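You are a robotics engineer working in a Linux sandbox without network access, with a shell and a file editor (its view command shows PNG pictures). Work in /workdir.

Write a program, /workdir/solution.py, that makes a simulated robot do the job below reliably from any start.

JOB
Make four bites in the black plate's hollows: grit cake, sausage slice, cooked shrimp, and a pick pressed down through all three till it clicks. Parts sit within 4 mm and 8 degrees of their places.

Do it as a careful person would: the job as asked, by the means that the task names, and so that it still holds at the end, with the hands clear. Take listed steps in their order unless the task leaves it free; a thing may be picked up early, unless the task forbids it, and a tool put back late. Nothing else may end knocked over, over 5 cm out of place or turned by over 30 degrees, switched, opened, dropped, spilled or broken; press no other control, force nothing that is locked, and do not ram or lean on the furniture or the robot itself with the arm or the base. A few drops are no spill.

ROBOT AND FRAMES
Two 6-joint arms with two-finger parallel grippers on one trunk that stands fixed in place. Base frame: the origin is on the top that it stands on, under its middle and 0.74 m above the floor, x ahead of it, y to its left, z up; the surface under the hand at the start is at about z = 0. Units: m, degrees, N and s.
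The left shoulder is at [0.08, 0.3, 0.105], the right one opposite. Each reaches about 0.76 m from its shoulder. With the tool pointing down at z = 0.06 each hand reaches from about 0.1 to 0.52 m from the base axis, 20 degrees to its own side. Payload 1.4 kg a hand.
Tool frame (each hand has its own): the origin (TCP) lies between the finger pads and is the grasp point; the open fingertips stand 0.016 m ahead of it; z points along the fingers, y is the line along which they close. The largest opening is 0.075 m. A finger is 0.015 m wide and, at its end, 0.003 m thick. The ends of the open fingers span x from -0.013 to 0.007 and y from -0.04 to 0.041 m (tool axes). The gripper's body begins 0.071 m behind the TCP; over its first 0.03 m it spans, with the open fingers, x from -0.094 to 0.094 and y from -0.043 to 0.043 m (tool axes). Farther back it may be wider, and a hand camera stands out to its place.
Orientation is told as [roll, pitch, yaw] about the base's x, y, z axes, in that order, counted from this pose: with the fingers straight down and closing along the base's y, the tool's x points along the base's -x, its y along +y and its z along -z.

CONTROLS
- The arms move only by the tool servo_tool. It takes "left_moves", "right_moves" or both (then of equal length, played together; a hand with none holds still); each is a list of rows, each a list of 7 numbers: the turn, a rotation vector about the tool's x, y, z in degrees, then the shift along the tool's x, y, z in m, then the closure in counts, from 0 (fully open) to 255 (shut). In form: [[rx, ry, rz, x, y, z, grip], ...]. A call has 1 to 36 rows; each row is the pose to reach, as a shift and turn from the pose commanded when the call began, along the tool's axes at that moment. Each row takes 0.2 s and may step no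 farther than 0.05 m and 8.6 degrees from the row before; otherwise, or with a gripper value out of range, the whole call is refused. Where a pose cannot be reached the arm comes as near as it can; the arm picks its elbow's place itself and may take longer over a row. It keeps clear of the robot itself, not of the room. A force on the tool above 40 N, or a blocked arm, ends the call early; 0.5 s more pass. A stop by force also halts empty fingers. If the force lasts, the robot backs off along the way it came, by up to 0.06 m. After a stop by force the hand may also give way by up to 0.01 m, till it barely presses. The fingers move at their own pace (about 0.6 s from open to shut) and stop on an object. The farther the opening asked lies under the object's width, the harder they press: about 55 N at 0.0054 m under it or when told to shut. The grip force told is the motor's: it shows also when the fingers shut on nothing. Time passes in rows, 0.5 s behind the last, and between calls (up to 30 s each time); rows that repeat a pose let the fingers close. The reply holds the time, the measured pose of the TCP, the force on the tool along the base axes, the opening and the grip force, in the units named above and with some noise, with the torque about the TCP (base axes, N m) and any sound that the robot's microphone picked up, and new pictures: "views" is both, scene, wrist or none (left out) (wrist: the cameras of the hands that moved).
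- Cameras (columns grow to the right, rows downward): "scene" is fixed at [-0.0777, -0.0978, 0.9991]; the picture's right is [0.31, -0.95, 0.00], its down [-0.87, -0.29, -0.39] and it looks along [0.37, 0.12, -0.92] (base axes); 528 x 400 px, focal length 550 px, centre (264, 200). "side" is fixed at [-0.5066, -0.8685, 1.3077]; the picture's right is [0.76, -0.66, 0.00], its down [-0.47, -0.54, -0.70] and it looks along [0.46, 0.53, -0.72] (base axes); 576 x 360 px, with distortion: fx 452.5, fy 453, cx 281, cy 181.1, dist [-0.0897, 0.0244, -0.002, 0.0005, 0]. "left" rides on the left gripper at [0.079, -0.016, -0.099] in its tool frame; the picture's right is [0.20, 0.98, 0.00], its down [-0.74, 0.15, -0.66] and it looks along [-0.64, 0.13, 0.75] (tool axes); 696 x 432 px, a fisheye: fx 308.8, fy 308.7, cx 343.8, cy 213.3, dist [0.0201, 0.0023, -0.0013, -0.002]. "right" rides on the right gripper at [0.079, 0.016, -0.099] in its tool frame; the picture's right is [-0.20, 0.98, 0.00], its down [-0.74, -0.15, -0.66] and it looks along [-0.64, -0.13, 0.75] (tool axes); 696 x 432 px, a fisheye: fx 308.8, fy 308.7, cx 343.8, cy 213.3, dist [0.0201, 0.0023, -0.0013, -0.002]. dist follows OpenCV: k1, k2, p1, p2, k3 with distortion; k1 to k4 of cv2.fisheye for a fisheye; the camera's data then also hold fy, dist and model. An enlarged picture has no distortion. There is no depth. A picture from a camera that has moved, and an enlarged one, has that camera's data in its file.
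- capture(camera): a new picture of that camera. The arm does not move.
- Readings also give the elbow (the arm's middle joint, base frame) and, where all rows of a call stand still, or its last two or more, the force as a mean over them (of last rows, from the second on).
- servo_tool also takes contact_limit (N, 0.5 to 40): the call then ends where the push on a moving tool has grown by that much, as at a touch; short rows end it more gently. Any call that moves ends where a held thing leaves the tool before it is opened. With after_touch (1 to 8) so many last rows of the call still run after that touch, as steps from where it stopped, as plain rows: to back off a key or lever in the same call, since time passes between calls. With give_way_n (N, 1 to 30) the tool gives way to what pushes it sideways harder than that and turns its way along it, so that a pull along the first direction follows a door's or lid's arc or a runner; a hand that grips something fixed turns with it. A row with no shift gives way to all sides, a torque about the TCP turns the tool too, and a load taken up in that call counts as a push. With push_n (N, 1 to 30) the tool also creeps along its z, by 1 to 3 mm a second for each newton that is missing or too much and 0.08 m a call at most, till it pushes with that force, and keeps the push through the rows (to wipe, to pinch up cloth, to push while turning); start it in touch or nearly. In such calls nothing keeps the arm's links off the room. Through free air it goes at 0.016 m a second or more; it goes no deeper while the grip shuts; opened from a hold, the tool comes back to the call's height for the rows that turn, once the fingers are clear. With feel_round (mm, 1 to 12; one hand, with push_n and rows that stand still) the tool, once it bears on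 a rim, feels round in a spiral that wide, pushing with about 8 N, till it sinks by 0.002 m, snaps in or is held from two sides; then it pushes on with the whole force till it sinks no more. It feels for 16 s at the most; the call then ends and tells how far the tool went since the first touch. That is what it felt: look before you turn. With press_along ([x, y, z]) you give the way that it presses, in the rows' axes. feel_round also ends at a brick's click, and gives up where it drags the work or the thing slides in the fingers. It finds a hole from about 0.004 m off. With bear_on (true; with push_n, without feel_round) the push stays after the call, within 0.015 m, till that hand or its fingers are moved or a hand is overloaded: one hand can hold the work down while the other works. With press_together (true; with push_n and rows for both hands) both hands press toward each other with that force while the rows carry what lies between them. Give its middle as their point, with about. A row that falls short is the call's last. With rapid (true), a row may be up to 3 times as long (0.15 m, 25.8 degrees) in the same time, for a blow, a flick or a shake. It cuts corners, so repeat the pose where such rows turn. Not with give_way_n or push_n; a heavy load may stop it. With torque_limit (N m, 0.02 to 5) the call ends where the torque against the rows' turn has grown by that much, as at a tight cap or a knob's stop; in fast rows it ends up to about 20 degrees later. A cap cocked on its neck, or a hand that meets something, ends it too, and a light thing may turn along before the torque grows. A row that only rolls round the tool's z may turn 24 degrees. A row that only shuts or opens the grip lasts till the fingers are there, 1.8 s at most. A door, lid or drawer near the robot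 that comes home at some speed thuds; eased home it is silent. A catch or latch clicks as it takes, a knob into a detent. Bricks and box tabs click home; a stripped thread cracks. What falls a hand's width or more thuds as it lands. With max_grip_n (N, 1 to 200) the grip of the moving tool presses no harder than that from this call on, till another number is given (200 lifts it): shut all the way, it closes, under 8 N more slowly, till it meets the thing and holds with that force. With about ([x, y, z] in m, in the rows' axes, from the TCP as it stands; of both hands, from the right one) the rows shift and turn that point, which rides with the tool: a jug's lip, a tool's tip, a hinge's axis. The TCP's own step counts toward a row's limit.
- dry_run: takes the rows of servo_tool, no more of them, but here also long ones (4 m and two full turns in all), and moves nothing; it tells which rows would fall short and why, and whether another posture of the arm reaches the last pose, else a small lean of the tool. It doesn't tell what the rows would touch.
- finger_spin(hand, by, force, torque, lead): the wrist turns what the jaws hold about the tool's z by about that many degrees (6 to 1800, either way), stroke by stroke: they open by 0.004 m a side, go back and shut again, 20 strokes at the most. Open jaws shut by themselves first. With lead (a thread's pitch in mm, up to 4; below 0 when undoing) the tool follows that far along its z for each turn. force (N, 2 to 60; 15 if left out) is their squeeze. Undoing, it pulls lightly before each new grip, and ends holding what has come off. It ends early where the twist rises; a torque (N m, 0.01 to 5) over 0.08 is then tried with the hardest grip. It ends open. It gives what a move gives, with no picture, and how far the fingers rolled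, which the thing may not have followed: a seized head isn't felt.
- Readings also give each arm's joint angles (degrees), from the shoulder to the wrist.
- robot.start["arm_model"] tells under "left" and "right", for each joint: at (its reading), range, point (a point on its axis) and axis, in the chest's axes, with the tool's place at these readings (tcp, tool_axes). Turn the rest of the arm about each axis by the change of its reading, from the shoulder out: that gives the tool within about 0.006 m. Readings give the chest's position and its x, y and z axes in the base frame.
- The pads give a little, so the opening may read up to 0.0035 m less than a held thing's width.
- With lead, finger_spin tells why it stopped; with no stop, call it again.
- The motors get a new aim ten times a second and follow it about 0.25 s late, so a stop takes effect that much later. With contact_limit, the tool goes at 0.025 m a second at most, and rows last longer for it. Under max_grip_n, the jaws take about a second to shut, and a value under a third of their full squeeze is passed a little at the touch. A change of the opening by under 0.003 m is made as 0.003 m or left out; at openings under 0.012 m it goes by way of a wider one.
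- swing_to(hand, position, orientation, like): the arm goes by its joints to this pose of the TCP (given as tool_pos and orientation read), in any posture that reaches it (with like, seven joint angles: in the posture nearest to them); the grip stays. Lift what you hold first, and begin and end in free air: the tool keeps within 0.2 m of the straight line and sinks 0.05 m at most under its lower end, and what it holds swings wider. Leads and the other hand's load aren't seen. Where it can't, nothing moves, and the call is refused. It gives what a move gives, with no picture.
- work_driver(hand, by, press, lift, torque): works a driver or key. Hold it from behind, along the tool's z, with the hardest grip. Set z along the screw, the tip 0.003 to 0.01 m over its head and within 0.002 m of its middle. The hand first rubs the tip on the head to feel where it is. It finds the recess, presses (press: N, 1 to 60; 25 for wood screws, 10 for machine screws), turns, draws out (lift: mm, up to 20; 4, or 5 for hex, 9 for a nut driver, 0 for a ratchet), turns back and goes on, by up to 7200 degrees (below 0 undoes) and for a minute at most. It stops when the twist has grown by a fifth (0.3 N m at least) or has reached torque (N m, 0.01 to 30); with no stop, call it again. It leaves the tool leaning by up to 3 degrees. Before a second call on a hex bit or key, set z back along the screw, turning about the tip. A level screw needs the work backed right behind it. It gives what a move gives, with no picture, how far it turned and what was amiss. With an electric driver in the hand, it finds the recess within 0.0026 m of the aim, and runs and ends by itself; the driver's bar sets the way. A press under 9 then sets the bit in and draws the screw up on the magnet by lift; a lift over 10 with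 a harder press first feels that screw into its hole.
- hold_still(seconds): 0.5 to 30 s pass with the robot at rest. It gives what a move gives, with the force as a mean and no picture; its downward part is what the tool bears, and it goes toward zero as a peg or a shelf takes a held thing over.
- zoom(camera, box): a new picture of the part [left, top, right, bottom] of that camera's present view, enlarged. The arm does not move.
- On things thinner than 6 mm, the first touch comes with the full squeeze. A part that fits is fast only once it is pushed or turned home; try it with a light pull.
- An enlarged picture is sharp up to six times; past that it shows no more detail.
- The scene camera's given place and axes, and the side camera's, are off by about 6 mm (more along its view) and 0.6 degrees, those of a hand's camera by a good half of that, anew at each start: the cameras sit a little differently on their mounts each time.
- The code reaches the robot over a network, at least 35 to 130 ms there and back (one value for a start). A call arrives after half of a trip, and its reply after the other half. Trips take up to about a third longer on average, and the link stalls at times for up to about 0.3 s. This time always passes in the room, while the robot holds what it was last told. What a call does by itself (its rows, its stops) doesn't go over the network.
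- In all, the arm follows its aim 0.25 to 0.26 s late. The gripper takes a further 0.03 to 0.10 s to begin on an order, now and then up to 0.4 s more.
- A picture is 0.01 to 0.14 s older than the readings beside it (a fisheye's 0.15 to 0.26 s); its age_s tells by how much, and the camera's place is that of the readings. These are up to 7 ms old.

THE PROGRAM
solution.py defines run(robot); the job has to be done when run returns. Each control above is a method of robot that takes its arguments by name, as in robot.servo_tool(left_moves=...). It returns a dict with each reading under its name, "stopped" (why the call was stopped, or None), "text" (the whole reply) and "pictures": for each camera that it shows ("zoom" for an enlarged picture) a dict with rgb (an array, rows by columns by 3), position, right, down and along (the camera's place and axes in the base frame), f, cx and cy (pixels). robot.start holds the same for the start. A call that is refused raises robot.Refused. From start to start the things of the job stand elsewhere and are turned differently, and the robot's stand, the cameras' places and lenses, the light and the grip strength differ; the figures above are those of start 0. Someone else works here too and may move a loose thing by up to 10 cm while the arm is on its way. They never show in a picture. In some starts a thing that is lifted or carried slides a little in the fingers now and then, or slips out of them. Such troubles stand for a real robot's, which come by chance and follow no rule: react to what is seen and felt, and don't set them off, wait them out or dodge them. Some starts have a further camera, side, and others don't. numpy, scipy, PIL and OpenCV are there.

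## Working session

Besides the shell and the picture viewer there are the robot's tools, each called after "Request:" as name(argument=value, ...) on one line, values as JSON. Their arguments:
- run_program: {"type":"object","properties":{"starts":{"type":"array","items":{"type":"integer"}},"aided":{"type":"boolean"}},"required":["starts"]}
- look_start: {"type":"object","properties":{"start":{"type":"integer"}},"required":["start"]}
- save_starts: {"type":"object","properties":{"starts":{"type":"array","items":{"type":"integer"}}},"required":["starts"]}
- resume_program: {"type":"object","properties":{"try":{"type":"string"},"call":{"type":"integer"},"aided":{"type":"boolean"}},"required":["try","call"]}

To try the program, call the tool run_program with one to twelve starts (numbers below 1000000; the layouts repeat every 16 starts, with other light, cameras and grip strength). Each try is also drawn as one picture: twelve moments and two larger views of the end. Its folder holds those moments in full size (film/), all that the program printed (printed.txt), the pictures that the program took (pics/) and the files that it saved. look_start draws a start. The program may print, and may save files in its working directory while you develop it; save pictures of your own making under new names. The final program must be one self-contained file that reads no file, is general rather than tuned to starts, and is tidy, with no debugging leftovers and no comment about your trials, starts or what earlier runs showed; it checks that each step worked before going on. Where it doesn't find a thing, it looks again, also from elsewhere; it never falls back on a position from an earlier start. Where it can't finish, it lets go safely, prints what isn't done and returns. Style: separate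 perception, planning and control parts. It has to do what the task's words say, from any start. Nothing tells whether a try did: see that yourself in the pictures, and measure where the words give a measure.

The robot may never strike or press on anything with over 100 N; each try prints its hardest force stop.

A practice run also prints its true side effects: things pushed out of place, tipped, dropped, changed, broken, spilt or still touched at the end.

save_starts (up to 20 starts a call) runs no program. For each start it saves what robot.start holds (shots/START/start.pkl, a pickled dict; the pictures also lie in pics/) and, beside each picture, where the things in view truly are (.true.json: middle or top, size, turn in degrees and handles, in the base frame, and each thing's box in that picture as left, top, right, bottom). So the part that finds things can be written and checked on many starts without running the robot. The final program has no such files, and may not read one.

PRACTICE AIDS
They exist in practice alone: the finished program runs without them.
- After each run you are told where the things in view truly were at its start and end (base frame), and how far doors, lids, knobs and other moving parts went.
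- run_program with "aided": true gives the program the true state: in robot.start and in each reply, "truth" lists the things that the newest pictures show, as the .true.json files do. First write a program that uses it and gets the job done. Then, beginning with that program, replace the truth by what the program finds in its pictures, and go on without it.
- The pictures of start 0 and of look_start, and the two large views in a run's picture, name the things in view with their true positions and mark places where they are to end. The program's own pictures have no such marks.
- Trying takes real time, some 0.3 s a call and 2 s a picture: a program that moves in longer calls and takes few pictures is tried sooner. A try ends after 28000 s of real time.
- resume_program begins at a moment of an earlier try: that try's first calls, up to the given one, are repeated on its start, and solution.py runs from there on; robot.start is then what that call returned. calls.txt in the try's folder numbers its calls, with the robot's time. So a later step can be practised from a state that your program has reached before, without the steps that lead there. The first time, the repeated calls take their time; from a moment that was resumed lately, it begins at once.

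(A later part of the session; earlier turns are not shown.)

```bash
cd /workdir && cat src/d2_job.py
```

```text
LOOKOUT_AZIMUTHS = np.array([40, -20, -80, 145, 100]) * DEG
FLAT = np.array([1, 1, 0, 0, 0, 1])
MOST_SETBACKS = 14
MOST_ATTEMPTS = 4  # to place a part before it is put back and taken anew


class Job:
    """Surveys the table and moves the parts one by one, checking each."""

    def __init__(self, robot):
        self.robot = robot
        self.arms = [Arm(robot, name) for name in ("right", "left")]
        self.world = World([arm.kinematics for arm in self.arms])
        self.scene_pose = camera_pose(robot.start["pictures"]["scene"])
        self.busy = None  # the arm that is not parked
        self.last_goal = None  # an arm and the posture that it was sent to
        self.move, self.in_hand = None, None  # of the part that is held
        self.came_from, self.attempts = None, 0
        self.phantoms = []  # parts that were not there when the hand came
        self.maybes = []  # doubtful finds since the last survey

    # ------------------------------------------------------------------ getting about

    def go(self, arm, posture, slack=0.003):
        """Takes an arm to a posture, with the other one parked."""
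        if self.busy is not arm:
            self.park()
            arm.aim = None
        load = load_balls(self.move.part.kind, self.in_hand) if self.move and self.move.arm is arm else ()
        self.last_goal = arm, posture
        route = plan_route(self.world.space(arm.kinematics, slack=slack), arm.angles, posture, arm.opening, load, arm.barred_leg)
        if route is None:
            raise NoWay(f"the {arm.name} arm has no free way")
        self.busy = arm
        arm.travel(route)

    def park(self):
        if self.busy:
            self.go(self.busy, parked(self.busy.kinematics))
            self.busy = None

    def shun(self):
        if self.last_goal:
            arm, posture = self.last_goal
            self.world.shunned[arm.kinematics].append(posture)

    def fold_arms(self):
        """Parks the arms before anything is known of the table: up first, then aside."""
        for arm in self.arms:
            kinematics = arm.kinematics
            folded = np.r_[arm.angles[0], parked(kinematics)[1:4], arm.angles[4:]]
            arm.travel([arm.angles, *raised(kinematics, arm.angles, 0.07), folded, parked(kinematics)])

    # ------------------------------------------------------------------ looking

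    def scene_view(self):
        return View(self.robot.capture(camera="scene")["pictures"]["scene"], self.scene_pose)

    def close_up(self, camera, whole, part):
        point = apply(part.pose, part.kind.height * UP)
        middle, half = whole.project(point), max(0.06 * whole.scale(point), 50)
        box = np.clip([middle - half, middle + half], 0, whole.rgb.shape[1::-1]).astype(int).ravel().tolist()
        return View(self.robot.zoom(camera=camera, box=box)["pictures"]["zoom"], whole.pose)

    def locate_plate(self, view):
        """The first time, the plate's size also tells how high the scene camera is."""
        first = self.world.plate is None
        guess = find_plate(TopView(view, PLATE_SIZE[2]))[0]
        fit = refine(view, PLATE_OUTLINE, guess, spread(0.01, 0.01 if first else 0.0001, 0.01, 3), (5, 4, 3, 2))
        if fit.support < SURE:
            raise Setback("the plate is not to be seen")
        self.world.move_plate(level(origin(fit.pose) * [1, 1, 0], heading(fit.pose)))
        view.pose = self.scene_pose = shifted(self.scene_pose, -origin(fit.pose) * UP)

    def locate_card(self, top):
        fit = refine(top.view, CARD_SHAPE, find_card(top)[0], spread(0.02, 0.0001, 0.01, 3), (10, 8, 6, 4, 3))
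        if fit.support < SURE:
            raise Setback("the recipe card is not to be seen")
        self.world.card = fit.pose

    def locate_part(self, view, part, reach, most_turn=24):
        """Measures a loose part; anew if it may lie at another height than was expected."""
        def measure(part, reach, most_turn):
            seen = measure_part(view, part, reach, 0.0002 if self.world.on_plate(part) else 0.001, most_turn)
            return seen, seen if part.kind is PICK else Part(part.kind, self.world.laid(seen, origin(view.pose)), seen.score)

        seen, laid = measure(part, reach, most_turn)
        if abs(origin(laid.pose)[2] - origin(part.pose)[2]) < 0.002:
            return laid
        _, again = measure(laid, 0.006, 8)
        return again if again.score > seen.score - 0.1 else seen

    def add_parts(self, camera, whole, table):
        """Adds the loose parts that a view shows, each confirmed in a close-up. What fell may also lie on a bite."""
        world = self.world
        candidates = [(part, 0.008) for part in find_parts(whole.without(solids(world.loose + world.placed()), 1), table)]
        candidates += [(Part(kind, world.site(hollow) @ level(KINDS[len(bite)].seat * UP)), 0.045, 180)
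                       for hollow, bite in enumerate(world.bites) if bite for kind in KINDS[len(bite):-1]]
        for candidate, *reach in candidates:
            if world.short_of(candidate.kind) and not is_among(candidate, world.loose) and whole.shows(origin(candidate.pose)):
                part = self.locate_part(self.close_up(camera, whole, candidate), candidate, *reach)
                if not is_among(part, world.loose):
                    (world.loose if part.score > VERY_SURE and not is_among(part, self.phantoms) else self.maybes).append(part)

    def add_if_short(self, parts):
        for part in parts:
            if self.world.short_of(part.kind) and not is_among(part, self.world.loose):
                self.world.loose.append(part)

    def review_bite(self, whole, hollow):
        """Strikes off the parts of a bite that no longer show there, unless something covers them."""
        world = self.world
        for part in reversed(world.stack(hollow)):
            if not world.in_sight(part, origin(whole.pose)) or any(apart(part.pose, stray.pose) < 0.04 for stray in world.strays()):
                break
            if measure_part(self.close_up("scene", whole, part), part, 0.004, 0.0002).score > SURE:
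                break
            world.bites[hollow].pop()

    def survey(self):
        """Finds everything afresh with the arms parked. Parts that do not show are taken to lie where they did."""
        self.park()
        world, view = self.world, self.scene_view()
        self.locate_plate(view)
        top = TopView(view, 0.0)
        self.locate_card(top)
        earlier, world.loose, self.maybes = world.loose, world.strays(), []
        self.add_parts("scene", view, top.table)
        placed = len(world.placed())
        for hollow in range(len(HOLLOWS)):
            self.review_bite(view, hollow)
        if len(world.placed()) < placed:
            self.add_parts("scene", view, top.table)
        self.add_if_short(earlier)
        world.map_table([top, TopView(View(self.robot.start["pictures"]["scene"], self.scene_pose), 0.0)])

    def search_further(self):
        """While parts are missing, each arm swings round to uncover the table and to look for itself.

        If that does not help, the likeliest of the doubtful finds are taken on trust.
        """
        for arm, azimuth in itertools.product(self.arms, LOOKOUT_AZIMUTHS):
            if not any(self.world.short_of(kind) for kind in KINDS):
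                break
            try:
                self.go(arm, lookout(arm.kinematics, azimuth))
            except NoWay:
                continue
            whole = Snapshot(self.robot.capture(camera=arm.name)["pictures"][arm.name], arm.angles, arm.opening)
            self.add_parts("scene", self.scene_view(), None)
            self.add_parts(arm.name, hand_view(whole, arm.kinematics, arm.mount), None)
        doubts = {part: 0.1 * sum(is_among(part, [other]) for other in self.phantoms) - part.score for part in self.maybes}
        self.add_if_short(part for part in sorted(doubts, key=doubts.get) if part.score > 0.8 * SURE)

    def calibrate_arm(self, arm):
        """Finds an arm's errors from its views of the plate, and ties it to the scene camera there."""
        kinematics, plate, snapshots = arm.kinematics, self.world.plate, []
        arm.open(FULL_OPENING)
        for posture in calibration_postures(self.world.space(kinematics, slack=0.02), plate):
            with contextlib.suppress(NoWay):
                self.go(arm, posture, 0.02)
                snapshots.append(arm.snapshot())
        self.park()
        self.locate_plate(self.scene_view())
        if len(snapshots) < 4 or apart(plate, self.world.plate) > 0.003:
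            raise Setback("the plate was not seen often enough in one place")
        mount, support = find_mount(snapshots, arm.mount)
        mount, seen, misfits = calibrate(snapshots, kinematics, mount, plate, 0.012)
        if support < SURE or np.sum(misfits < 6) < len(misfits) - 1:
            kinematics.set_errors(USUAL_ERRORS[:6], USUAL_ERRORS[6:12])
            raise Setback(f"the {arm.name} hand's views of the plate do not agree")
        arm.mount, arm.calibrated, kinematics.stand = mount, True, plate @ inverse(seen) @ kinematics.stand

    def align(self, view):
        """Puts the plate where a hand's view shows it."""
        world = self.world
        fit = measure_plate(view.without(solids(world.loose + world.placed()), 8), world.plate)
        if fit.support < SURE or apart(fit.pose, world.plate) > 0.01:
            raise Setback("the plate is not where it was")
        world.move_plate(level(origin(fit.pose), heading(fit.pose)))

    def find_again(self, arm, part, reach):
        """Measures a loose part under the hand. Returns how far off it was."""
        view = arm.look()
        if self.world.on_plate(part):
            self.align(view)
        seen = self.locate_part(view, part, reach)
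        if seen.score < SURE:
            self.world.loose.remove(part)
            self.phantoms.append(part)
            raise Setback(f"a {part.kind.name} is no longer where it was")
        miss, part.pose = difference(seen.pose, part.pose), seen.pose
        return miss

    # ------------------------------------------------------------------ taking

    def choose(self, kind, hollows):
        """The next move towards this step. What lies astray on the plate comes first."""
        world, strays = self.world, self.world.strays()
        parts = strays[:1] or [part for part in world.loose if part.kind is kind]
        if not parts:
            raise Setback(f"no {kind.name} is to be found")
        lacking = world.lacking(parts[0].kind)[:len(parts)]
        if strays:
            lacking = [min(hollows, key=lambda hollow: apart(world.site(hollow), parts[0].pose))]
        move = choose_move(world, self.arms, parts, lacking, hollows, self.busy)
        if move.cost >= NO_WAY or move.part.kind is not kind or len(strays) > 1:
            move = choose_relay(world, self.arms, move.part, move.hollow)
        if move.cost >= NO_WAY:
            raise Setback(f"a {move.part.kind.name} lies out of reach")
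        return move

    def sight(self, move):
        """Brings the open hand over the part and looks. Tells whether the part lies as planned for."""
        arm, part, kind = move.arm, move.part, move.part.kind
        if self.busy is not arm:
            self.park()
        arm.open(kind.width + PLAY_TO_TAKE)
        self.go(arm, arm.kinematics.solve(hover(part.pose @ move.grip, kind)))
        miss = self.find_again(arm, part, 0.02)
        return np.linalg.norm(miss[:2]) < 0.009 and abs(miss[5]) < 10 * DEG

    def take(self, move):
        arm, part, kind = move.arm, move.part, move.part.kind
        tool = shifted(part.pose @ move.grip, 0.0007 * self.world.on_plate(part) * UP)
        if not arm.may_go([shifted(tool, kind.lift * UP), tool]):
            raise NoWay(f"the {arm.name} arm would meet the robot's body")
        for height, within in ((0.005, 0.002), (0, 0.001)):
            miss = arm.settle(shifted(tool, height * UP), PAD_POINT, within, within)
            if np.linalg.norm(miss[:3]) > 0.004:
                raise Setback(f"the fingers did not get round a {kind.name}")
        if not arm.grasp(kind):
            arm.open(kind.width + PLAY_TO_TAKE)
            raise Setback(f"the fingers did not close on a {kind.name}")
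        self.world.loose.remove(part)
        self.world.retakes[kind, move.hollow] += self.world.on_plate(part)
        off_middle = (origin(inverse(arm.tool) @ part.pose) - origin(inverse(move.grip)))[1]
        self.move, self.in_hand = move, frame([0, -off_middle, 0]) @ inverse(arm.tool) @ part.pose
        self.came_from, self.attempts, tool = part.pose, 0, arm.tool
        arm.rise(kind.lift)
        self.check_load()
        if kind is PICK:
            self.came_from = level([*origin(tool @ self.in_hand)[:2], origin(part.pose)[2]])

    def check_load(self):
        """Measures how the held part sits in the fingers, and returns the rest of that view."""
        arm, kind = self.move.arm, self.move.part.kind
        view = arm.look()
        held = measure_held(view, Part(kind, arm.tool @ self.in_hand), arm.tool, arm.opening)
        if held.score > (0.8 * SURE if arm.holds(kind) else VERY_SURE):
            self.in_hand = inverse(arm.tool) @ held.pose
        elif not arm.holds(kind):
            self.move = None
            raise Setback(f"the {kind.name} has left the fingers")
        elif self.move.spot is not self.came_from:
            self.turn_back()
            raise NoWay(f"the {kind.name} sits askew in the fingers")
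        return view.without(solids([held]), 5)

    def turn_back(self):
        """The held part is to go back to where it came from."""
        self.move = self.move._replace(hollow=None, spot=self.came_from)

    # ------------------------------------------------------------------ placing

    def target(self):
        move = self.move
        return move.spot if move.hollow is None else self.world.goal(move.part.kind, move.hollow)

    def check_bite(self, view, hollow):
        """The top part of a bite must still sit well; else it has to be placed anew."""
        for part in self.world.stack(hollow)[-1:]:
            seen = measure_part(view, part, 0.012, 0.0002)
            if seen.score < SURE:
                self.world.bites[hollow].pop()
                raise Setback(f"the {part.kind.name} of bite {hollow + 1} is not to be seen")
            if apart(seen.pose, part.pose) > 0.003 or abs(wrap(heading(seen.pose) - heading(part.pose))) > 10 * DEG:
                self.world.bites[hollow].pop()
                self.world.loose.append(seen)
                if not self.world.accept(seen, hollow):
                    self.turn_back()
                    raise NoWay(f"the {part.kind.name} of bite {hollow + 1} has moved")
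            else:
                self.world.bites[hollow][-1].pose = inverse(self.world.site(hollow)) @ nudged(part.pose, difference(seen.pose, part.pose) * FLAT / 2)

    def bring(self):
        """Carries the held part over its target and looks at both. Returns the pose for the part."""
        arm, kind = self.move.arm, self.move.part.kind
        spin, cost = choose_release(self.world.space(arm.kinematics), kind, self.target(), self.in_hand)
        if np.isinf(cost) and self.move.spot is not self.came_from:
            self.turn_back()
            raise NoWay(f"the {kind.name} cannot be left as it is held")
        self.go(arm, arm.kinematics.solve(hover(self.target() @ spin @ inverse(self.in_hand), kind)))
        view = self.check_load()
        if self.move.hollow is not None:
            self.align(view)
            self.check_bite(view, self.move.hollow)
        return self.target() @ spin

    def set_down(self, arm, tool):
        """Brings the part just over its place. It must not be pressed on, or the hand would sink as the fingers open."""
        def lower_to(height, *tolerances):
            return height - arm.settle(shifted(tool, height * UP), origin(self.in_hand), *tolerances)[2]

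        reached = lower_to(0.007)
        if reached < 0.011:
            reached = lower_to(0.0012, 0.0009, 0.003, 5)
        elif self.move.hollow is not None:
            raise Setback(f"something lies under the {self.move.part.kind.name}")
        if reached > 0.0026:
            lower_to(reached + 0.001, 0.0009, 0.003, 5)

    def thread(self, arm, tool):
        """Leads the pick's tip through the shrimp's curl and down the holes. Tells whether it went in."""
        for height, tries in ((0.046, 7), (0.03, 7), (0.021, 1)):
            miss = arm.settle(shifted(tool, height * UP), origin(self.in_hand), tries=tries)
            if np.linalg.norm(miss[:2]) > 0.0025 or miss[2] < -0.0035:
                return False
        for height, leeway in ((0.01, 0.004), (0.005, 0.005)):
            arm.slide(shifted(tool, height * UP), 0.004)
            if difference(arm.tool, tool)[2] > height + leeway:
                return False
        return True

    def set_pick(self, arm, tool):
        """Stands the pick in the holder, or presses it home in a bite."""
        arm.snapped = False
        if not self.thread(arm, tool) or (self.move.hollow is not None and not arm.press(tool, range(3, 31, 3))):
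            arm.rise(PICK.lift - difference(arm.tool, tool)[2])
            raise NoWay("the pick did not go home")

    def place(self):
        """Leaves the held part at its target. It counts for a bite if it is then seen to sit well."""
        self.attempts += 1
        if self.attempts > MOST_ATTEMPTS:
            self.turn_back()
        arm, kind, hollow = self.move.arm, self.move.part.kind, self.move.hollow
        part = Part(kind, self.bring())
        tool = part.pose @ inverse(self.in_hand)
        (self.set_pick if kind is PICK else self.set_down)(arm, tool)
        self.move = None
        self.world.loose.append(part)
        if kind is PICK and hollow is not None:
            self.world.accept(part, hollow)
        arm.open(max(arm.opening + 0.002, kind.width) + PLAY_TO_LEAVE)
        arm.rise(kind.lift)
        arm.slide(hover(tool, kind))
        if part in self.world.loose:
            self.find_again(arm, part, 0.012)
            if hollow is not None:
                self.world.accept(part, hollow)

    # ------------------------------------------------------------------ the whole

    def get_clear(self):
        """Lifts the hand out of the work, and puts back what it still holds."""
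        if self.busy:
            self.busy.withdraw(min(origin(self.busy.kinematics.tool(self.last_goal[1]))[2], 0.14))
        if self.move:
            self.turn_back()
            with contextlib.suppress(Setback):
                self.check_load()
        if self.move:
            self.place()

    def take_stock(self):
        """Gets clear of the work and finds out how things stand."""
        if self.world.plate is None:
            self.fold_arms()
        self.get_clear()
        self.survey()
        for arm in self.arms:
            if not arm.calibrated:
                self.calibrate_arm(arm)
        self.search_further()

    def build(self):
        for _ in range(3 * len(KINDS) * len(HOLLOWS)):
            try:
                if self.move:
                    self.place()
                elif step := self.world.next_step():
                    move = self.choose(*step)
                    if self.sight(move) and not (move.hollow is not None and self.world.accept(move.part, move.hollow)):
                        self.take(move)
                else:
                    return
            except NoWay:
                self.shun()

    def work(self):
        """Builds until a survey finds all four bites whole."""
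        for _ in range(MOST_SETBACKS):
            try:
                self.take_stock()
                if not self.world.next_step():
                    return
                self.build()
            except Setback as setback:
                print(f"Setback: {setback}.")
                self.shun()
        for _ in range(MOST_ATTEMPTS):
            with contextlib.suppress(Setback):
                self.get_clear()
                return self.park()

    def report(self):
        for hollow, bite in enumerate(self.world.bites):
            lacks = ", ".join(kind.name for kind in KINDS[len(bite):])
            print(f"Bite {hollow + 1}:", f"not done, it lacks: {lacks}." if lacks else "done.")


def run(robot):
    job = Job(robot)
    job.work()
    job.report()
```

```bash
cd /workdir && cat src/c3_world.py src/c4_moves.py
```

```text
class World:
    """What is known of the table, in the scene camera's reckoning. A bite's parts have their poses in its hollow's frame."""

    def __init__(self, arms):
        self.arms = arms
        self.plate, self.card, self.clutter = None, None, None
        self.loose, self.stands, self.spots = [], [], []
        self.bites = [[] for _ in HOLLOWS]
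        self.shunned = {arm: [] for arm in arms}
        self.retakes = Counter()

    def site(self, hollow):
        return self.plate @ frame(HOLLOWS[hollow])

    def stack(self, hollow):
        return [Part(part.kind, self.site(hollow) @ part.pose) for part in self.bites[hollow]]

    def placed(self):
        return [part for hollow in range(len(HOLLOWS)) for part in self.stack(hollow)]

    def lacking(self, kind):
        return [hollow for hollow, bite in enumerate(self.bites) if len(bite) <= KINDS.index(kind)]

    def short_of(self, kind):
        return sum(part.kind is kind for part in self.loose) < len(self.lacking(kind))

    def next_step(self):
        """The kind of part that the card asks for next and the hollows that it may go to; None when all is done."""
        for kind, hollows in STEPS:
            waiting = [hollow for hollow in self.lacking(kind) if hollow in hollows]
            if waiting:
                return kind, waiting
        return None

    def beyond_plate(self, points):
        local = apply(inverse(self.plate), points)
        return rounded_box(local[..., 0], local[..., 1], *PLATE_SIZE[:2] / 2, PLATE_CORNER)

    def on_plate(self, part):
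        return self.beyond_plate(origin(part.pose)) < 0.7 * part.kind.radius

    def ground(self, points, kind):
        """The height of what a part of this kind would lie on at these points; minus infinity for the table."""
        spots = frame(points)
        in_hollow = np.min([apart(spots, self.site(hollow)) for hollow in range(len(HOLLOWS))], axis=0) < HOLLOW_RADIUS
        heights = np.where(self.beyond_plate(points) < 0, origin(self.plate)[2] + np.where(in_hollow, CAKE.seat, PLATE_SIZE[2]), -np.inf)
        for part in self.placed() + self.loose:
            if KINDS.index(part.kind) < KINDS.index(kind):
                heights = np.where(apart(spots, part.pose) < part.kind.radius, np.maximum(heights, origin(part.pose)[2] + part.kind.height), heights)
        return heights

    def laid(self, part, eye):
        """The pose of a part that was seen from eye, moved along that line of sight until it lies on something."""
        kind, top = part.kind, origin(part.pose) + part.kind.height * UP
        underside = np.vstack([ring(share * kind.radius, 0, 24) for share in (0.3, 0.6, 0.92)])

        def at(height, slope=(0, 0)):
            place = top + (top - eye) * (height + kind.height - top[2]) / (top - eye)[2]
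            return frame(place, turn([slope[1], -slope[0], 0])) @ level(-kind.height * UP, heading(part.pose))

        for height in np.arange(0.045, 0.002, -0.001):
            ground = self.ground(origin(at(height)) + underside, kind)
            if ground.max() >= height:
                *slope, middle = linprog(UP, -(underside + UP), -ground.clip(0), bounds=[(-0.7, 0.7)] * 2 + [(0, None)]).x
                if middle >= height:
                    return at(min(middle, height + 0.001), slope)
        return at(np.clip(origin(part.pose)[2], -0.001, TRAY_FLOOR + 0.001))

    def strays(self):
        """The loose parts on the plate, topmost first."""
        return sorted(filter(self.on_plate, self.loose), key=lambda part: -origin(part.pose)[2])

    def move_plate(self, pose):
        for part in self.strays():
            part.pose = pose @ inverse(self.plate) @ part.pose
        self.plate = pose

    def accept(self, part, hollow):
        """A loose part that sits well becomes the top of that bite. Tells whether it did."""
        if not self.sits_well(part, hollow):
            return False
        self.loose.remove(part)
        self.bites[hollow].append(Part(part.kind, inverse(self.site(hollow)) @ part.pose))
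        return True

    def sits_well(self, part, hollow):
        """Whether a part lies safely within the job's limits, and so that a pick will pass. The margin shrinks with each retake."""
        goal, more = self.goal(part.kind, hollow), min(self.retakes[part.kind, hollow], 3)
        if part.kind in (CAKE, PICK):
            return apart(part.pose, goal) < 0.0027 + 0.0004 * more
        return apart(part.pose, self.site(hollow)) < 0.0027 + 0.0003 * more and apart(part.pose, goal) < 0.002 + 0.0005 * more and (
            part.kind is SAUSAGE or abs(wrap(heading(part.pose) - heading(goal))) < (5 + 0.7 * more) * DEG)

    def goal(self, kind, hollow):
        """A pick goes over the holes beneath it; a slice half way between the cake's hole and the hollow's middle."""
        holes = [origin(part.pose) for part in self.bites[hollow][:2]]
        marks = {PICK: holes, SAUSAGE: [*holes[:1], UP]}.get(kind) or [UP]
        return self.site(hollow) @ level([*np.mean(marks, axis=0)[:2], kind.seat], SHRIMP_TURN)

    def prisms(self, but=None, slack=0.003):
        """All things on the table but one, those that are less well known taken as wider by slack."""
        card = self.card @ frame(axes=turn([0, CARD_LEAN, 0])) @ frame([0.1, 0, 0])
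        prisms = [block(card, 0.2 + 2 * slack, CARD_WIDTH + 2 * slack, CARD_LENGTH),
                  block(self.card @ frame([WALL_BEHIND_CARD + 0.5, 0, 0]), 1, 3, 1),
                  block(self.plate, *PLATE_SIZE, PLATE_CORNER), *self.stands]
        prisms += [post(part.pose, part.kind.radius + slack, part.kind.height) for part in self.loose if part is not but]
        return prisms + [post(part.pose, part.kind.radius, part.kind.height) for part in self.placed()]

    def in_sight(self, part, eye):
        """Whether nothing of the parked robot stands between eye and a part."""
        return prism_distance(robot_prisms(self.arms), np.linspace(origin(part.pose), eye, 50)).min() > 0.04

    def space(self, kinematics, but=None, slack=0.003):
        return Space(kinematics, self.prisms(but, slack) + robot_prisms(self.arms, kinematics), self.clutter, self.shunned[kinematics])

    def map_table(self, tops):
        """Notes the holder and tray, the clutter and the free spots from top views, of which the first is the newest."""
        bare = tops[0].bare()
        self.stands = [stand for stand in self.stands if not sample(np.uint8(bare), TopView.cells(origin(stand.pose)[None]), 0)]
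        for part in self.loose:
            foot = level(origin(part.pose) * [1, 1, 0])
            if part.kind in STANDS and not self.on_plate(part) and all(apart(foot, stand.pose) > 0.01 for stand in self.stands):
                self.stands.append(post(foot, *STANDS[part.kind]))
        distance = prism_distance(self.prisms() + robot_prisms(self.arms), tops[0].points)
        clear = np.uint8((distance < 0.045) | np.any([top.bare() for top in tops], axis=0) | ~np.any([top.seen for top in tops], axis=0))
        outside, inside = (cv2.distanceTransform(mask, cv2.DIST_L2, 5) for mask in (clear, 1 - clear))
        self.clutter = np.minimum(outside - inside, 1000) * TopView.STEP
        free = np.minimum(cv2.distanceTransform(np.uint8(bare), cv2.DIST_L2, 5) * TopView.STEP, distance)
        between_arms = (abs(tops[0].points[..., 1]) < 0.3) & (abs(tops[0].points[..., 0] - 0.25) < 0.2)
        self.spots = [origin(pose) for pose, _ in tops[0].peaks([free * between_arms], 0.04, 0.07)]


# The hand leans about the line along which it closes; in tight spots that line is canted a little as well.
LEANS, CANTS = DEG * np.transpose([(lean, 0) for lean in (-35, -28, -20, -10, 0, 7, 15, 22, 29, 35, 40, 44, 48)]
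                                  + [(lean, cant) for lean in (-35, 39, 44) for cant in (-6, 6)])
SPINS = np.arange(0, 360, 5) * DEG
SHRIMP_PINCH = 65 * DEG  # the line along which it is closed on best
PLAY_TO_TAKE, PLAY_TO_LEAVE = 0.0145, 0.01  # of the open fingers
MOST_DROP = 0.0025  # how high over its place a part may be let go
NO_WAY = 100.0

# An arm takes a part with the tool at grip, in the part's frame; it goes to a hollow, or first to a spot on the table.
Move = namedtuple("Move", "cost arm part grip hollow spot")


@functools.cache
def grips(kind):
    """The tool's poses on a part, for each lean and spin."""
    axes = turn(np.outer(SPINS, UP)) @ (turn(np.outer(CANTS, [1, 0, 0])) @ turn(np.outer(-LEANS, [0, 1, 0])))[:, None] @ FINGERS_DOWN
    lowest = (axes @ (FINGER * [1, 0, 1] - PAD_POINT).T)[..., 2, :].min(-1) - abs(CANTS[:, None]) * kind.width / 4
    return frame(np.multiply.outer(kind.clearance - lowest, UP) - axes @ PAD_POINT + SHRIMP_MIDDLE * (kind is SHRIMP), axes)


@functools.cache
def grip_costs(kind):
    costs = ((LEANS[:, None] - kind.lean) / (30 * DEG)) ** 2 + (CANTS[:, None] / (4 * DEG)) ** 2 + 0 * SPINS
    if kind is PICK:
        costs[(CANTS != 0) | (LEANS > 36 * DEG)] = np.inf
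    if kind is SHRIMP:
        askew = abs(wrap(2 * (SPINS + 90 * DEG - SHRIMP_PINCH))) / 2
        costs += np.where(askew < 26 * DEG, (askew / (25 * DEG)) ** 2, np.inf)
    return costs


def hover(tool, kind):
    """Above this pose of the tool, and so far on that the camera sees past a held part; a steeply leaning hand stays back."""
    ahead = unit(np.cross(tool[..., :3, 1], UP))
    lean = np.sum(ahead * tool[..., :3, 2], -1, keepdims=True)
    height = kind.lift - np.interp(lean, [0.5, 1], [0, 0.03])
    return shifted(tool, height * UP + np.interp(lean, [-1, 0.2, 0.5, 1], [0.072, 0, 0, -0.08]) * ahead)


def posture_costs(space, tools, kind, play, leeway=0.0):
    """What it costs to have the hand at these poses and above them: nearness to things and to the arm's limits."""
    total = 0
    for poses, leeway in ((tools, leeway), (hover(tools, kind), 2 * DEG)):
        angles = space.kinematics.solve(poses).reshape(-1, 6)
        room, cost = space.rate(angles, kind.width + play)
        ease = np.minimum(space.kinematics.margin(angles) + leeway, 0.6 * np.nan_to_num(angles[:, 2] - 5 * DEG))
        cost += np.clip(1 - ease / (15 * DEG), 0, None) ** 2 + 0.5 * angles[:, 4] ** 2 + 0.02 * angles[:, 5] ** 2
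        for other in space.shunned:
            nearness = np.sum((angles - other) ** 2, 1)
            cost += 1 / (1 + nearness / (15 * DEG) ** 2) + 3 * np.exp(-nearness / (7 * DEG) ** 2)
        total = total + np.where((room > LEAST_ROOM) & (ease > 5 * DEG), cost, np.inf)
    return total.reshape(tools.shape[:-2])


def best_grip(kind, taking, leaving):
    """The cheapest grip that serves at both ends, and its cost. A round part may be left at any spin."""
    costs = grip_costs(kind) + taking + (leaving if kind is SHRIMP else leaving.min(1, keepdims=True))
    return min(costs.min(), NO_WAY), grips(kind)[np.unravel_index(costs.argmin(), costs.shape)]


def choose_move(world, arms, parts, lacking, hollows, busy):
    """The next of these parts for one of these hollows, chosen so that all the lacking ones can be served."""
    kind, strays = parts[0].kind, [part for part in parts if world.on_plate(part)]
    moves = {}
    for arm in arms:
        space = world.space(arm.kinematics, *strays[:1])
        leaving = [posture_costs(space, world.goal(kind, hollow) @ grips(kind), kind, PLAY_TO_LEAVE) for hollow in lacking]
        for row, part in enumerate(parts):
            taking = posture_costs(world.space(arm.kinematics, part), part.pose @ grips(kind), kind, PLAY_TO_TAKE)
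            for column, hollow in enumerate(lacking):
                cost, grip = best_grip(kind, taking, leaving[column])
                if (row, column) not in moves or cost < moves[row, column].cost:
                    moves[row, column] = Move(cost, arm, part, grip, hollow, None)
    costs = np.array([moves[pair].cost for pair in sorted(moves)]).reshape(len(parts), len(lacking))
    paired = [moves[pair] for pair in zip(*linear_sum_assignment(costs))]
    return min((move for move in paired if move.hollow in hollows), default=None,
               key=lambda move: move.cost + (move.arm is not busy))


def choose_relay(world, arms, part, hollow):
    """The best move to a free spot from which the part can go on to its hollow."""
    kind, best = part.kind, Move(NO_WAY, None, part, None, None, None)
    spaces = [world.space(arm.kinematics, part) for arm in arms]

    def tables(pose, play):
        return [posture_costs(space, pose @ grips(kind), kind, play) for space in spaces]

    taking, leaving = tables(part.pose, PLAY_TO_TAKE), tables(world.goal(kind, hollow), PLAY_TO_LEAVE)
    for spot in world.spots * (kind is not PICK) + [origin(part.pose)] * (not world.on_plate(part)):
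        between = tables(level(spot), PLAY_TO_TAKE)
        for steps in range(0, len(SPINS), 4 if kind is SHRIMP else len(SPINS)):
            turned = np.roll(between, -steps, axis=2)
            onward = min(best_grip(kind, *ends)[0] for ends in zip(turned, leaving))
            for arm, *ends in zip(arms, taking, turned):
                cost, grip = best_grip(kind, *ends)
                if cost + onward < best.cost:
                    best = Move(cost + onward, arm, part, grip, None, level(spot, SPINS[steps]))
    return best


def choose_release(space, kind, goal, in_hand):
    """The spin of the goal that suits the arm best, if the part is round, and its cost."""
    spins = level([0, 0, 0], SPINS[:1] if kind is SHRIMP else SPINS)
    costs = posture_costs(space, shifted(goal, MOST_DROP * UP) @ spins @ inverse(in_hand), kind, PLAY_TO_LEAVE, 2 * DEG)
    return spins[costs.argmin()], costs.min()


def load_balls(kind, in_hand):
    """Balls that stand in for a held part."""
    radius = min(kind.radius, kind.height / 2)
    heights = np.linspace(radius, kind.height - radius, int(np.ceil(kind.height / radius / 2)))
    centres = np.unique(np.vstack([ring(kind.radius - radius, height, 8) for height in heights]), axis=0)
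    return [[*centre, radius, 0.012] for centre in apply(in_hand, centres)]


def calibration_postures(space, plate, count=7):
    """Postures, as unlike each other as may be, from which the hand's camera sees much of the plate."""
    kinematics, chance = space.kinematics, np.random.default_rng(0)
    along, distance, lean, side, spin = chance.uniform(
        [-0.12, 0.08, -10 * DEG, -20 * DEG, -90 * DEG], [0.12, 0.16, 30 * DEG, 20 * DEG, 90 * DEG], (400, 5)).T
    points = apply(plate, np.outer(along, [1, 0, 0]) + PLATE_SIZE[2] * UP)
    azimuth = np.arctan2(*(points - kinematics.base).T[1::-1])
    axes = Rotation.from_euler("ZYX", np.column_stack([azimuth, -lean, side])).as_matrix() @ turn(np.outer(spin, UP)) @ FINGERS_DOWN
    postures = kinematics.solve(frame(points - distance[:, None] * axes[:, :, 2], axes))
    postures = postures[(space.rate(postures, FULL_OPENING)[0] > 1) & (postures[:, 2] > 25 * DEG)]
    if len(postures) < count:
        return postures
    scaled = postures / postures.std(0)
    chosen = [np.linalg.norm(scaled - scaled.mean(0), axis=1).argmin()]
    while len(chosen) < count:
        chosen.append(np.linalg.norm(scaled[:, None] - scaled[chosen], axis=2).min(1).argmax())
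    return postures[sorted(chosen, key=lambda index: postures[index, 5])]
```

```bash
cd /workdir && cat src/c1_kinematics.py src/c2_room.py; cat dev/trace.py dev/build.sh
```

```text
# ======================================================================================== planning

HAND_WEIGHT = np.array([-0.03, 0, -0.1])  # where it acts, in tool axes
SAG = np.array([0, 1.6, -0.7, 6.5, 9.8, 0]) * DEG  # of each joint, for a metre of that weight's lever


class Kinematics:
    """One arm. Its angles are azimuth, shoulder, elbow, wrist pitch, wrist yaw and roll.

    forward and inverse go by the maker's model, as the readings do; tool and solve add the arm's own errors.
    """

    def __init__(self, model, chest):
        moving = np.ptp(model["range"], axis=1) > 0
        points = np.array(model["point"])[moving] + chest
        axes = np.array(model["axis"])[moving]
        tool = frame(np.add(model["tcp"], chest), turn(turn_vector(np.transpose(model["tool_axes"]))))
        wrist = points[5] + axes[5] * ((points[4] - points[5]) @ axes[5])
        self.base = points[0] * [1, 1, 0]
        self.shoulder = np.linalg.norm((points[1] - self.base)[:2]), points[1, 2]
        self.links = np.linalg.norm(np.diff([*points[1:4], wrist], axis=0), axis=1)
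        self.hand = tool[:3, :3].T @ (origin(tool) - wrist)
        self.set_errors(USUAL_ERRORS[:6], USUAL_ERRORS[6:12])
        angles = self.inverse(tool)
        signs = np.sign(np.sum(self.jacobian(angles)[3:].T * axes, axis=1))
        travel = (np.array(model["range"]).T - model["at"])[:, moving] * DEG
        self.low, self.high = np.sort(angles + signs * travel, axis=0)

    @staticmethod
    def bearings(azimuth):
        cos, sin = np.cos(azimuth), np.sin(azimuth)
        return np.stack([cos, sin, 0 * cos], -1), np.stack([-sin, cos, 0 * cos], -1)

    def chain(self, angles):
        """The tool's pose, the joints (shoulder, elbow, forearm's end, wrist) and the wrist's outward side."""
        out, across = self.bearings(angles[..., 0])
        joints = [self.base + self.shoulder[0] * out + self.shoulder[1] * UP]
        for index, length in enumerate(self.links):
            pitch = angles[..., 1:index + 2].sum(-1, keepdims=True)
            along = np.sin(pitch) * out + np.cos(pitch) * UP
            joints.append(joints[-1] + length * along)
        normal = np.cos(pitch) * out - np.sin(pitch) * UP
        yaw, roll = angles[..., 4:5], angles[..., 5:6]
        z = np.cos(yaw) * along + np.sin(yaw) * across
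        x = np.cos(roll) * normal - np.sin(roll) * np.cross(z, normal)
        axes = np.stack([x, np.cross(z, x), z], -1)
        return frame(joints[-1] + axes @ self.hand, axes), joints, -normal

    def forward(self, angles):
        return self.chain(angles)[0]

    def inverse(self, tool):
        """The angles for tool poses; NaN where the arm is too short."""
        x, y, z = (tool[..., :3, index] for index in range(3))
        wrist = origin(tool) - tool[..., :3, :3] @ self.hand - self.base
        azimuth = np.arctan2(wrist[..., 1], wrist[..., 0])
        out, across = self.bearings(azimuth)
        pitch = np.arctan2(np.sum(z * out, -1), z[..., 2]) % (2 * np.pi)
        upper, fore, last = self.links
        reach = np.sum(wrist * out, -1) - last * np.sin(pitch) - self.shoulder[0]
        rise = wrist[..., 2] - last * np.cos(pitch) - self.shoulder[1]
        cosine = (reach ** 2 + rise ** 2 - upper ** 2 - fore ** 2) / (2 * upper * fore)
        elbow = np.arccos(np.where(abs(cosine) < 1, cosine, np.nan))
        shoulder = np.arctan2(reach, rise) - np.arctan2(fore * np.sin(elbow), upper + fore * cosine)
        normal = np.cos(pitch)[..., None] * out - np.sin(pitch)[..., None] * UP
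        return np.stack([azimuth, shoulder, elbow, pitch - shoulder - elbow, np.arcsin(np.sum(z * across, -1)),
                         np.arctan2(np.sum(normal * y, -1), np.sum(normal * x, -1))], -1)

    def jacobian(self, angles):
        return difference(self.forward(angles + 1e-5 * np.eye(6)), self.forward(angles)).T / 1e-5

    def set_errors(self, offsets, foot_step):
        self.offsets, self.stand = offsets, nudged(frame(self.base), foot_step) @ frame(-self.base)

    def sag(self, angles):
        tool, joints, outward = self.chain(angles)
        weight, across = origin(tool @ frame(HAND_WEIGHT)), self.bearings(angles[..., 0])[1]
        levers = [np.sum(np.cross(joint - weight, UP) * axis, -1) for joint, axis in zip(joints, [across] * 3 + [outward])]
        return SAG * np.stack([0 * levers[0], *levers, 0 * levers[0]], -1)

    def true(self, read):
        return read + self.offsets + self.sag(read)

    def tool(self, read):
        """Where the tool truly is at these readings."""
        return self.stand @ self.forward(self.true(read))

    def solve(self, tool):
        """The readings at which the tool is truly at this pose."""
        read = self.inverse(inverse(self.stand) @ tool) - self.offsets
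        return read - self.sag(read)

    def margin(self, angles):
        """How far the nearest joint is from its end; negative out of reach."""
        return np.nan_to_num(np.minimum(angles - self.low, self.high - angles).min(-1), nan=-1.0)


Prism = namedtuple("Prism", "pose half corner")

# Balls that stand in for the left hand: x, y, z in tool axes, radius, wanted clearance. A finger's y counts from its pad.
FINGER_BALLS = np.array([
    [0.004, 0.002, 0.014, 0.002, 0.002], [-0.005, 0.002, 0.014, 0.002, 0.002], [0.003, 0.004, 0.003, 0.004, 0.008],
    [-0.016, 0.004, 0.002, 0.004, 0.008], [0.0, 0.006, -0.018, 0.007, 0.015], [-0.03, 0.006, -0.02, 0.007, 0.015],
    [-0.005, 0.012, -0.04, 0.012, 0.02], [-0.028, 0.011, -0.04, 0.011, 0.02], [-0.05, 0.01, -0.04, 0.011, 0.02],
    [-0.01, 0.026, -0.065, 0.018, 0.025], [-0.044, 0.026, -0.065, 0.018, 0.025], [-0.078, 0.026, -0.065, 0.018, 0.025],
    [-0.078, 0.004, -0.064, 0.016, 0.025]])
BODY_BALLS = np.array([
    [-0.044, 0, -0.09, 0.048, 0.025], [-0.044, 0, -0.14, 0.035, 0.025], [-0.044, 0, -0.18, 0.04, 0.025],
    [0.015, 0, -0.115, 0.015, 0.025], [0.05, -0.005, -0.11, 0.016, 0.025], [0.088, -0.016, -0.108, 0.02, 0.025]])
CLUTTER_HEIGHT = 0.12
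LEAST_ROOM = 0.2
JOINT_MARGIN = 3 * DEG


def block(pose, length, width, height, corner=0.0):
    """A box with rounded upright edges that stands on pose."""
    return Prism(pose @ frame([0, 0, height / 2]), np.array([length, width, height]) / 2, corner)


def post(pose, radius, height):
    return block(pose, 2 * radius, 2 * radius, height, radius)


def upright_distance(flat, upright):
    return np.hypot(np.maximum(flat, 0), np.maximum(upright, 0)) + np.minimum(np.maximum(flat, upright), 0)


def robot_prisms(arms, own=None):
    """The mast, both arms' feet and, but for the one that moves, the arms as they are parked."""
    feet = [level(apply(arm.stand, arm.base) * [1, 1, 0]) for arm in arms]
    mast = level(np.mean([origin(foot) - arm.base for arm, foot in zip(arms, feet)], axis=0))
    prisms = [post(mast, 0.055, 0.05), post(mast, 0.04, 0.11), post(mast @ frame(axes=turn([0, -15 * DEG, 0])), 0.03, 0.8)]
    for arm, foot in zip(arms, feet):
        prisms += [block(foot, 0.072, 0.2, 0.006), post(foot, 0.04, 0.11)]
        if arm is not own:
            prisms += [post(shifted(foot, 0.05 * UP), 0.055, 0.1), post(shifted(foot, 0.15 * UP), 0.11, 0.3)]
    return prisms


def prism_distance(prisms, points):
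    """From points to the nearest prism."""
    nearest = np.inf
    for pose, half, corner in prisms:
        beyond = abs(apply(inverse(pose), points)) - half
        flat = upright_distance(beyond[..., 0] + corner, beyond[..., 1] + corner) - corner
        nearest = np.minimum(nearest, upright_distance(flat, beyond[..., 2]))
    return nearest


class Space:
    """What one arm must keep clear of.

    clutter is a top view of the distance to things that are no part of the job; shunned are postures that went badly.
    """

    def __init__(self, kinematics, prisms, clutter=None, shunned=()):
        self.kinematics, self.prisms, self.clutter, self.shunned = kinematics, prisms, clutter, shunned

    def balls(self, angles, opening, load):
        """Centres for each posture, radii and wanted clearances; then shoulder and elbow."""
        tool, joints, outward = self.kinematics.chain(self.kinematics.true(angles))
        finger = FINGER_BALLS + [0, opening / 2, 0, 0, 0]
        body = BODY_BALLS * [1, np.sign(self.kinematics.base[1]), 1, 1, 1]
        hand = np.vstack([finger, finger * [1, -1, 1, 1, 1], body, *load])
        _, elbow, fore, wrist = joints
        arm = np.stack([wrist + 0.062 * outward, fore, *np.linspace(fore, elbow, 5)[1:]], -2)
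        sizes = np.vstack([hand[:, 3:], np.tile([0.043, 0.025], (arm.shape[-2], 1))])
        centres = apply(self.kinematics.stand, np.concatenate([apply(tool, hand[:, :3]), arm], -2))
        return centres, sizes[:, 0], sizes[:, 1], apply(self.kinematics.stand, joints[:2])

    def rate(self, angles, opening, load=()):
        """For each posture the room at its tightest spot (1 is ample) and a cost for being near things."""
        room, cost = np.full(len(angles), -1.0), np.full(len(angles), np.inf)
        within = self.kinematics.margin(angles) > JOINT_MARGIN
        if within.any():
            centres, radii, wanted, (shoulder, elbow) = self.balls(angles[within], opening, load)
            distance = np.minimum(prism_distance(self.prisms, centres), centres[..., 2])
            upper, from_shoulder = (elbow - shoulder)[:, None], centres[:, :-4] - shoulder[:, None]
            share = np.clip(np.sum(from_shoulder * upper, -1) / np.sum(upper ** 2, -1), 0, 1)
            to_upper_arm = np.linalg.norm(from_shoulder - share[..., None] * upper, axis=-1) - 0.046
            distance[:, :-4] = np.minimum(distance[:, :-4], to_upper_arm)
            room[within] = ((distance - radii) / wanted).min(-1)
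            cost[within] = 4 * np.clip(1 - room[within], 0, None) ** 2
            if self.clutter is not None:
                aside = sample(self.clutter, TopView.cells(centres), 1.0)
                free = upright_distance(aside, centres[..., 2] - CLUTTER_HEIGHT) - radii
                cost[within] += np.clip((0.02 - free.min(-1)) / 0.05, 0, 2)
        return room, cost


def parked(kinematics):
    """The arm folded up high and turned to its own side."""
    return np.array([100 * np.sign(kinematics.base[1]), -20, 90, 70, 0, 0]) * DEG


def lookout(kinematics, azimuth):
    """A posture from which the hand's camera looks down on the table; azimuth counts towards the arm's own side."""
    side = np.sign(kinematics.base[1])
    return np.array([azimuth * side, -20 * DEG, 95 * DEG, 95 * DEG, 0, 90 * DEG * side])


def raised(kinematics, angles, height):
    """A posture with the tool higher up, leaning outward as far as the joints ask."""
    tool = kinematics.tool(angles)
    _, across = kinematics.bearings(angles[0])
    steps = np.array([np.r_[height * UP, -lean * DEG * across] for lean in range(0, 60, 5)])
    postures = kinematics.solve(nudged(tool, steps))
    return postures[kinematics.margin(postures) > 2 * JOINT_MARGIN][:1]


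def plan_route(space, start, goal, opening, load, barred_leg):
    """Postures that lead from start to goal by straight lines in the joints, or None.

    barred_leg tells the first leg of a route that the robot itself would not allow, if any.
    """
    kinematics = space.kinematics
    ends = np.array([start, goal])
    postures = [ends] + [raised(kinematics, end, height) for end in ends for height in (0.035, 0.07, 0.13)]
    postures += [[[azimuth, -15 * DEG, elbow * DEG, 70 * DEG, 0, roll]] for elbow in (85, 105)
                 for azimuth, roll in (*ends[:, [0, 5]], ends[:, [0, 5]].mean(0))]
    postures = np.vstack(postures)
    least = min(LEAST_ROOM, space.rate(ends, opening, load)[0].clip(-0.9).min() - 0.05)
    costs = np.zeros((len(postures),) * 2)
    for first, second in itertools.combinations(range(len(postures)), 2):
        span = np.linalg.norm((postures[second] - postures[first]) * [1, 1, 1, 0.6, 0.5, 0.4])
        line = np.linspace(postures[first], postures[second], 4 + int(span / 0.06))[1:-1]
        room, cost = space.rate(line, opening, load)
        if room.min() > least:
            costs[first, second] = 0.1 + span + cost.max() + cost.mean()
        if second == 1 and room.min() > 1 and cost.max() == 0 and barred_leg(ends) is None:
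            return ends
    for _ in range(20):
        _, before = dijkstra(costs, directed=False, indices=1, return_predecessors=True)
        if before[0] < 0:
            break
        route = [0]
        while route[-1] != 1:
            route.append(before[route[-1]])
        leg = barred_leg(postures[route])
        if leg is None:
            return postures[route]
        costs[tuple(sorted(route[leg:leg + 2]))] = 0
    return None


# ---- dev trace
import sys
_KN={'grit cake':CAKE,'sausage slice':SAUSAGE,'cooked shrimp':SHRIMP,'bamboo pick':PICK}
_U=np.array([1e3,1e3,1e3,1/DEG,1/DEG,1/DEG]);_G={}
def _f(x,n=1): return '['+' '.join('%.*f'%(n,v) for v in np.ravel(x))+']'
def P(*a):
    open('trace.txt','a').write('%d %.0f '%(_G['r'].n,_G['r'].clock)+' '.join(map(str,a))+'\n')
def _keep(tag,view,**k):
    LOG.append(dict(tag=tag,n=_G['r'].n,pose=view.pose,hidden=np.packbits(view.hidden),truth=_G['r'].truth,**k))
def _wrapf(name,after):
    f=globals()[name]
    def g(*a,**k):
        r=f(*a,**k);after(r,*a,**k);return r
    globals()[name]=g
def _wrapm(cls,name,after=None,before=None):
    f=getattr(cls,name)
    def g(*a,**k):
        if before: before(*a,**k)
        r=f(*a,**k)
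        if after: after(r,*a,**k)
        return r
    setattr(cls,name,g)
def _true(kind,pose):
    """truth of the nearest such part relative to the true plate, in my plate frame; and mine"""
    T=_G['r'].truth;W=_G['job'].world
    if not T or W.plate is None: return ''
    for t in T:
        if 'plate' in t['name']: _G['plate']=level([*t['centre'][:2],0],(t['yaw']%180-180)*DEG)
    C=[t for t in T if _KN.get(t['name']) is kind]
    if not C or 'plate' not in _G: return ''
    mine=inverse(W.plate)@pose;loc=[apply(inverse(_G['plate']),[*t['centre'][:2],t['foot_top_z'][0]]) for t in C];i=np.argmin([np.linalg.norm(l-origin(mine)) for l in loc])
    return 'vs true %s tilt %s'%(_f((origin(mine)-loc[i])*1e3),C[i].get('tilt'))+(' yaw %.0f'%(wrap(heading(mine)-C[i]['yaw']*DEG+heading(_G['plate']))/DEG) if kind is SHRIMP else '')
def _mp(r,view,part,reach,*a,**k):
    if reach==0.008 and r.score<0.6: return
    P('  measure',part.kind.name[:4],_f(origin(r.pose),3),'d',_f((difference(r.pose,part.pose)*_U)[[0,1,2,5]]),'sup %.2f'%r.score,'cand %.2f'%part.score,_true(r.kind,r.pose));_keep('part',view,kind=part.kind.name,prior=part.pose,reach=reach,result=r.pose,score=r.score)
def _mh(r,view,part,tool,opening):
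    P('  held',part.kind.name[:4],'d(tool)',_f(difference(inverse(tool)@r.pose,inverse(tool)@part.pose)*_U),'sup %.2f'%r.score,'tilt %.1f'%(tilt(r.pose)/DEG),'grip %.1f'%max(a.squeeze for a in _G['job'].arms),_true(r.kind,r.pose));_keep('held',view,kind=part.kind.name,prior=part.pose,tool=tool,opening=opening,result=r.pose,score=r.score)
def _ml(r,view,plate):
    P('  plate d',_f(difference(r.pose,plate)*_U),'sup %.2f'%r.support);_keep('plate',view,prior=plate,result=r.pose)
_wrapf('measure_part',_mp);_wrapf('measure_held',_mh);_wrapf('measure_plate',_ml)
_wrapf('calibrate',lambda r,s,K,m,p,l:P('calib',_f(r[2]),'plate d',_f(difference(r[1],p)*_U),'off',_f(K.offsets/DEG)))
_wrapm(Arm,'settle',lambda r,a,*b,**k:P('  settle',_f(r*_U),'calls',_G['r'].n-_G['n0']),lambda *a,**k:_G.update(n0=_G['r'].n))
def _fo(r,a,*b,**k):
    if _G.get('settling') and len(b[0]): _G['hist'].append((_f((a.aim-a.angles)/DEG,2),_f((b[0][-1]-a.angles)/DEG,2),_f(a.way,0),_f(_G['r'].last[a.name+'_ft_force'])))
_wrapm(Arm,'follow',_fo)
def _se(r,a,*b,**k):
    _G['settling']=False
    if len(_G['hist'])>6:
        P('     angles',_f(a.angles/DEG,0))
        for h in _G['hist']: P('     aim-read %s goal-read %s way %s F %s'%h)
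_wrapm(Arm,'settle',_se,lambda *a,**k:_G.update(settling=True,hist=[]))
_wrapm(Arm,'first_barred',lambda r,a,q:r is None or P('  BARRED',a.name,r,'of',len(q),_f(q[r]/DEG,0),'%.3f'%a.opening))
_wrapm(Arm,'snapshot',lambda r,a:a.calibrated or LOG.append(dict(tag='cal',n=_G['r'].n,arm=a.name,angles=r.angles,opening=r.opening,mount=a.mount,plate=_G['job'].world.plate)))
_wrapm(Arm,'slide',lambda r,a,t,*s:s and P('  slide',_f(difference(a.tool,t)*_U)))
_wrapm(Arm,'close',lambda r,a,f,*b:P('  shut %.4f %.1f N asked %.4f'%(a.opening,a.squeeze,f),'stop' if a.aim is None else ''))
_wrapm(Arm,'take_aim',lambda r,a:origin(a.tool)[2]<0.1 and P('  take aim',_f(difference(a.tool,_G['t0'])*_U)),lambda a:_G.update(t0=a.tool))
_wrapm(Arm,'press',lambda r,a,t,f:P('  press',r,_f(difference(a.tool,t)*_U),'calls',_G['r'].n-_G['n0']),lambda a,t,f:(_G.update(n0=_G['r'].n),P('  before press',_f(difference(a.tool,t)*_U))))
_wrapm(Job,'choose',lambda m,*a:P('MOVE',m.part.kind.name,m.arm.name,_f(origin(m.part.pose),3),'->',m.hollow if m.spot is None else _f(origin(m.spot),3),'cost %.1f lean %.0f'%(m.cost,np.arccos(np.clip(-m.grip[2,2],-1,1))/DEG*np.sign(m.grip[2,0]+1e-9))))
def _sv(r,j):
    W=j.world;P('survey plate',_f(origin(W.plate),3),'%.1f'%(heading(W.plate)/DEG),'card',_f(origin(W.card),3),[sum(p.kind is k for p in W.loose) for k in KINDS],'spots',len(W.spots))
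    cv2.imwrite('clutter%d.png'%_G['r'].n,np.uint8(np.clip(128+W.clutter*2000,0,255)).T[::-1,::-1])
_wrapm(Job,'survey',_sv)
def _acc(r,w,part,h):
    p=inverse(w.site(h))@part.pose
    P('PLACED' if r else 'LEFT LOOSE',part.kind.name,h,_f(origin(p)*1e3),'%.1f'%((heading(p)-SHRIMP_TURN)/DEG) if part.kind is SHRIMP else '')
_wrapm(World,'accept',_acc)
def _gc(j):
    if j.move: P('  get clear holding',j.move.part.kind.name,'opening %.4f'%j.move.arm.opening,'tool',_f(origin(j.move.arm.tool),3))
_wrapm(Job,'get_clear',None,_gc)
def _tr(r,j):
    for t in _G['r'].truth or []:
        if t['name'] in _KN and (t.get('tilt') or 0)>3: P('  TILTED',t['name'],_f(t['centre'],3),'foot/top',_f(t['foot_top_z'],3),'tilt',t.get('tilt'))
    P('  bites',[len(b) for b in j.world.bites],'strays',[(p.kind.name,_f(origin(p.pose),3)) for p in j.world.strays()])
_wrapm(Job,'survey',_tr)
_wrapm(Job,'__init__',lambda r,j,robot:(_G.update(job=j),LOG.append(dict(tag='start',n=0,start={k:v for k,v in robot.start.items() if k!='pictures'}))))
_si=Setback.__init__
def _sb(s,m): _si(s,m);_G['settling']=False;sys._getframe(2).f_code.co_name=='set_fingers' or P(type(s).__name__.upper(),m.replace('\n',' ')[:200])
Setback.__init__=_sb
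_run=run
def run(robot):
    _G['r']=r=Spy(robot);t0=time.time()
    try: _run(r)
    except Exception: traceback.print_exc();P(traceback.format_exc())
    finally: save();print('calls',r.n,'clock',r.clock,'real %.0f cpu %.0f'%(time.time()-t0,time.process_time()))
MOST_SETBACKS=8
#!/bin/bash
# usage: build.sh [tail files]
cd /workdir; cat src/a_geometry.py src/a2_things.py src/b1_view.py src/b0_shapes.py src/b[2-9]*.py src/c*.py src/d*.py "$@" > ${OUT:-solution.py}
```

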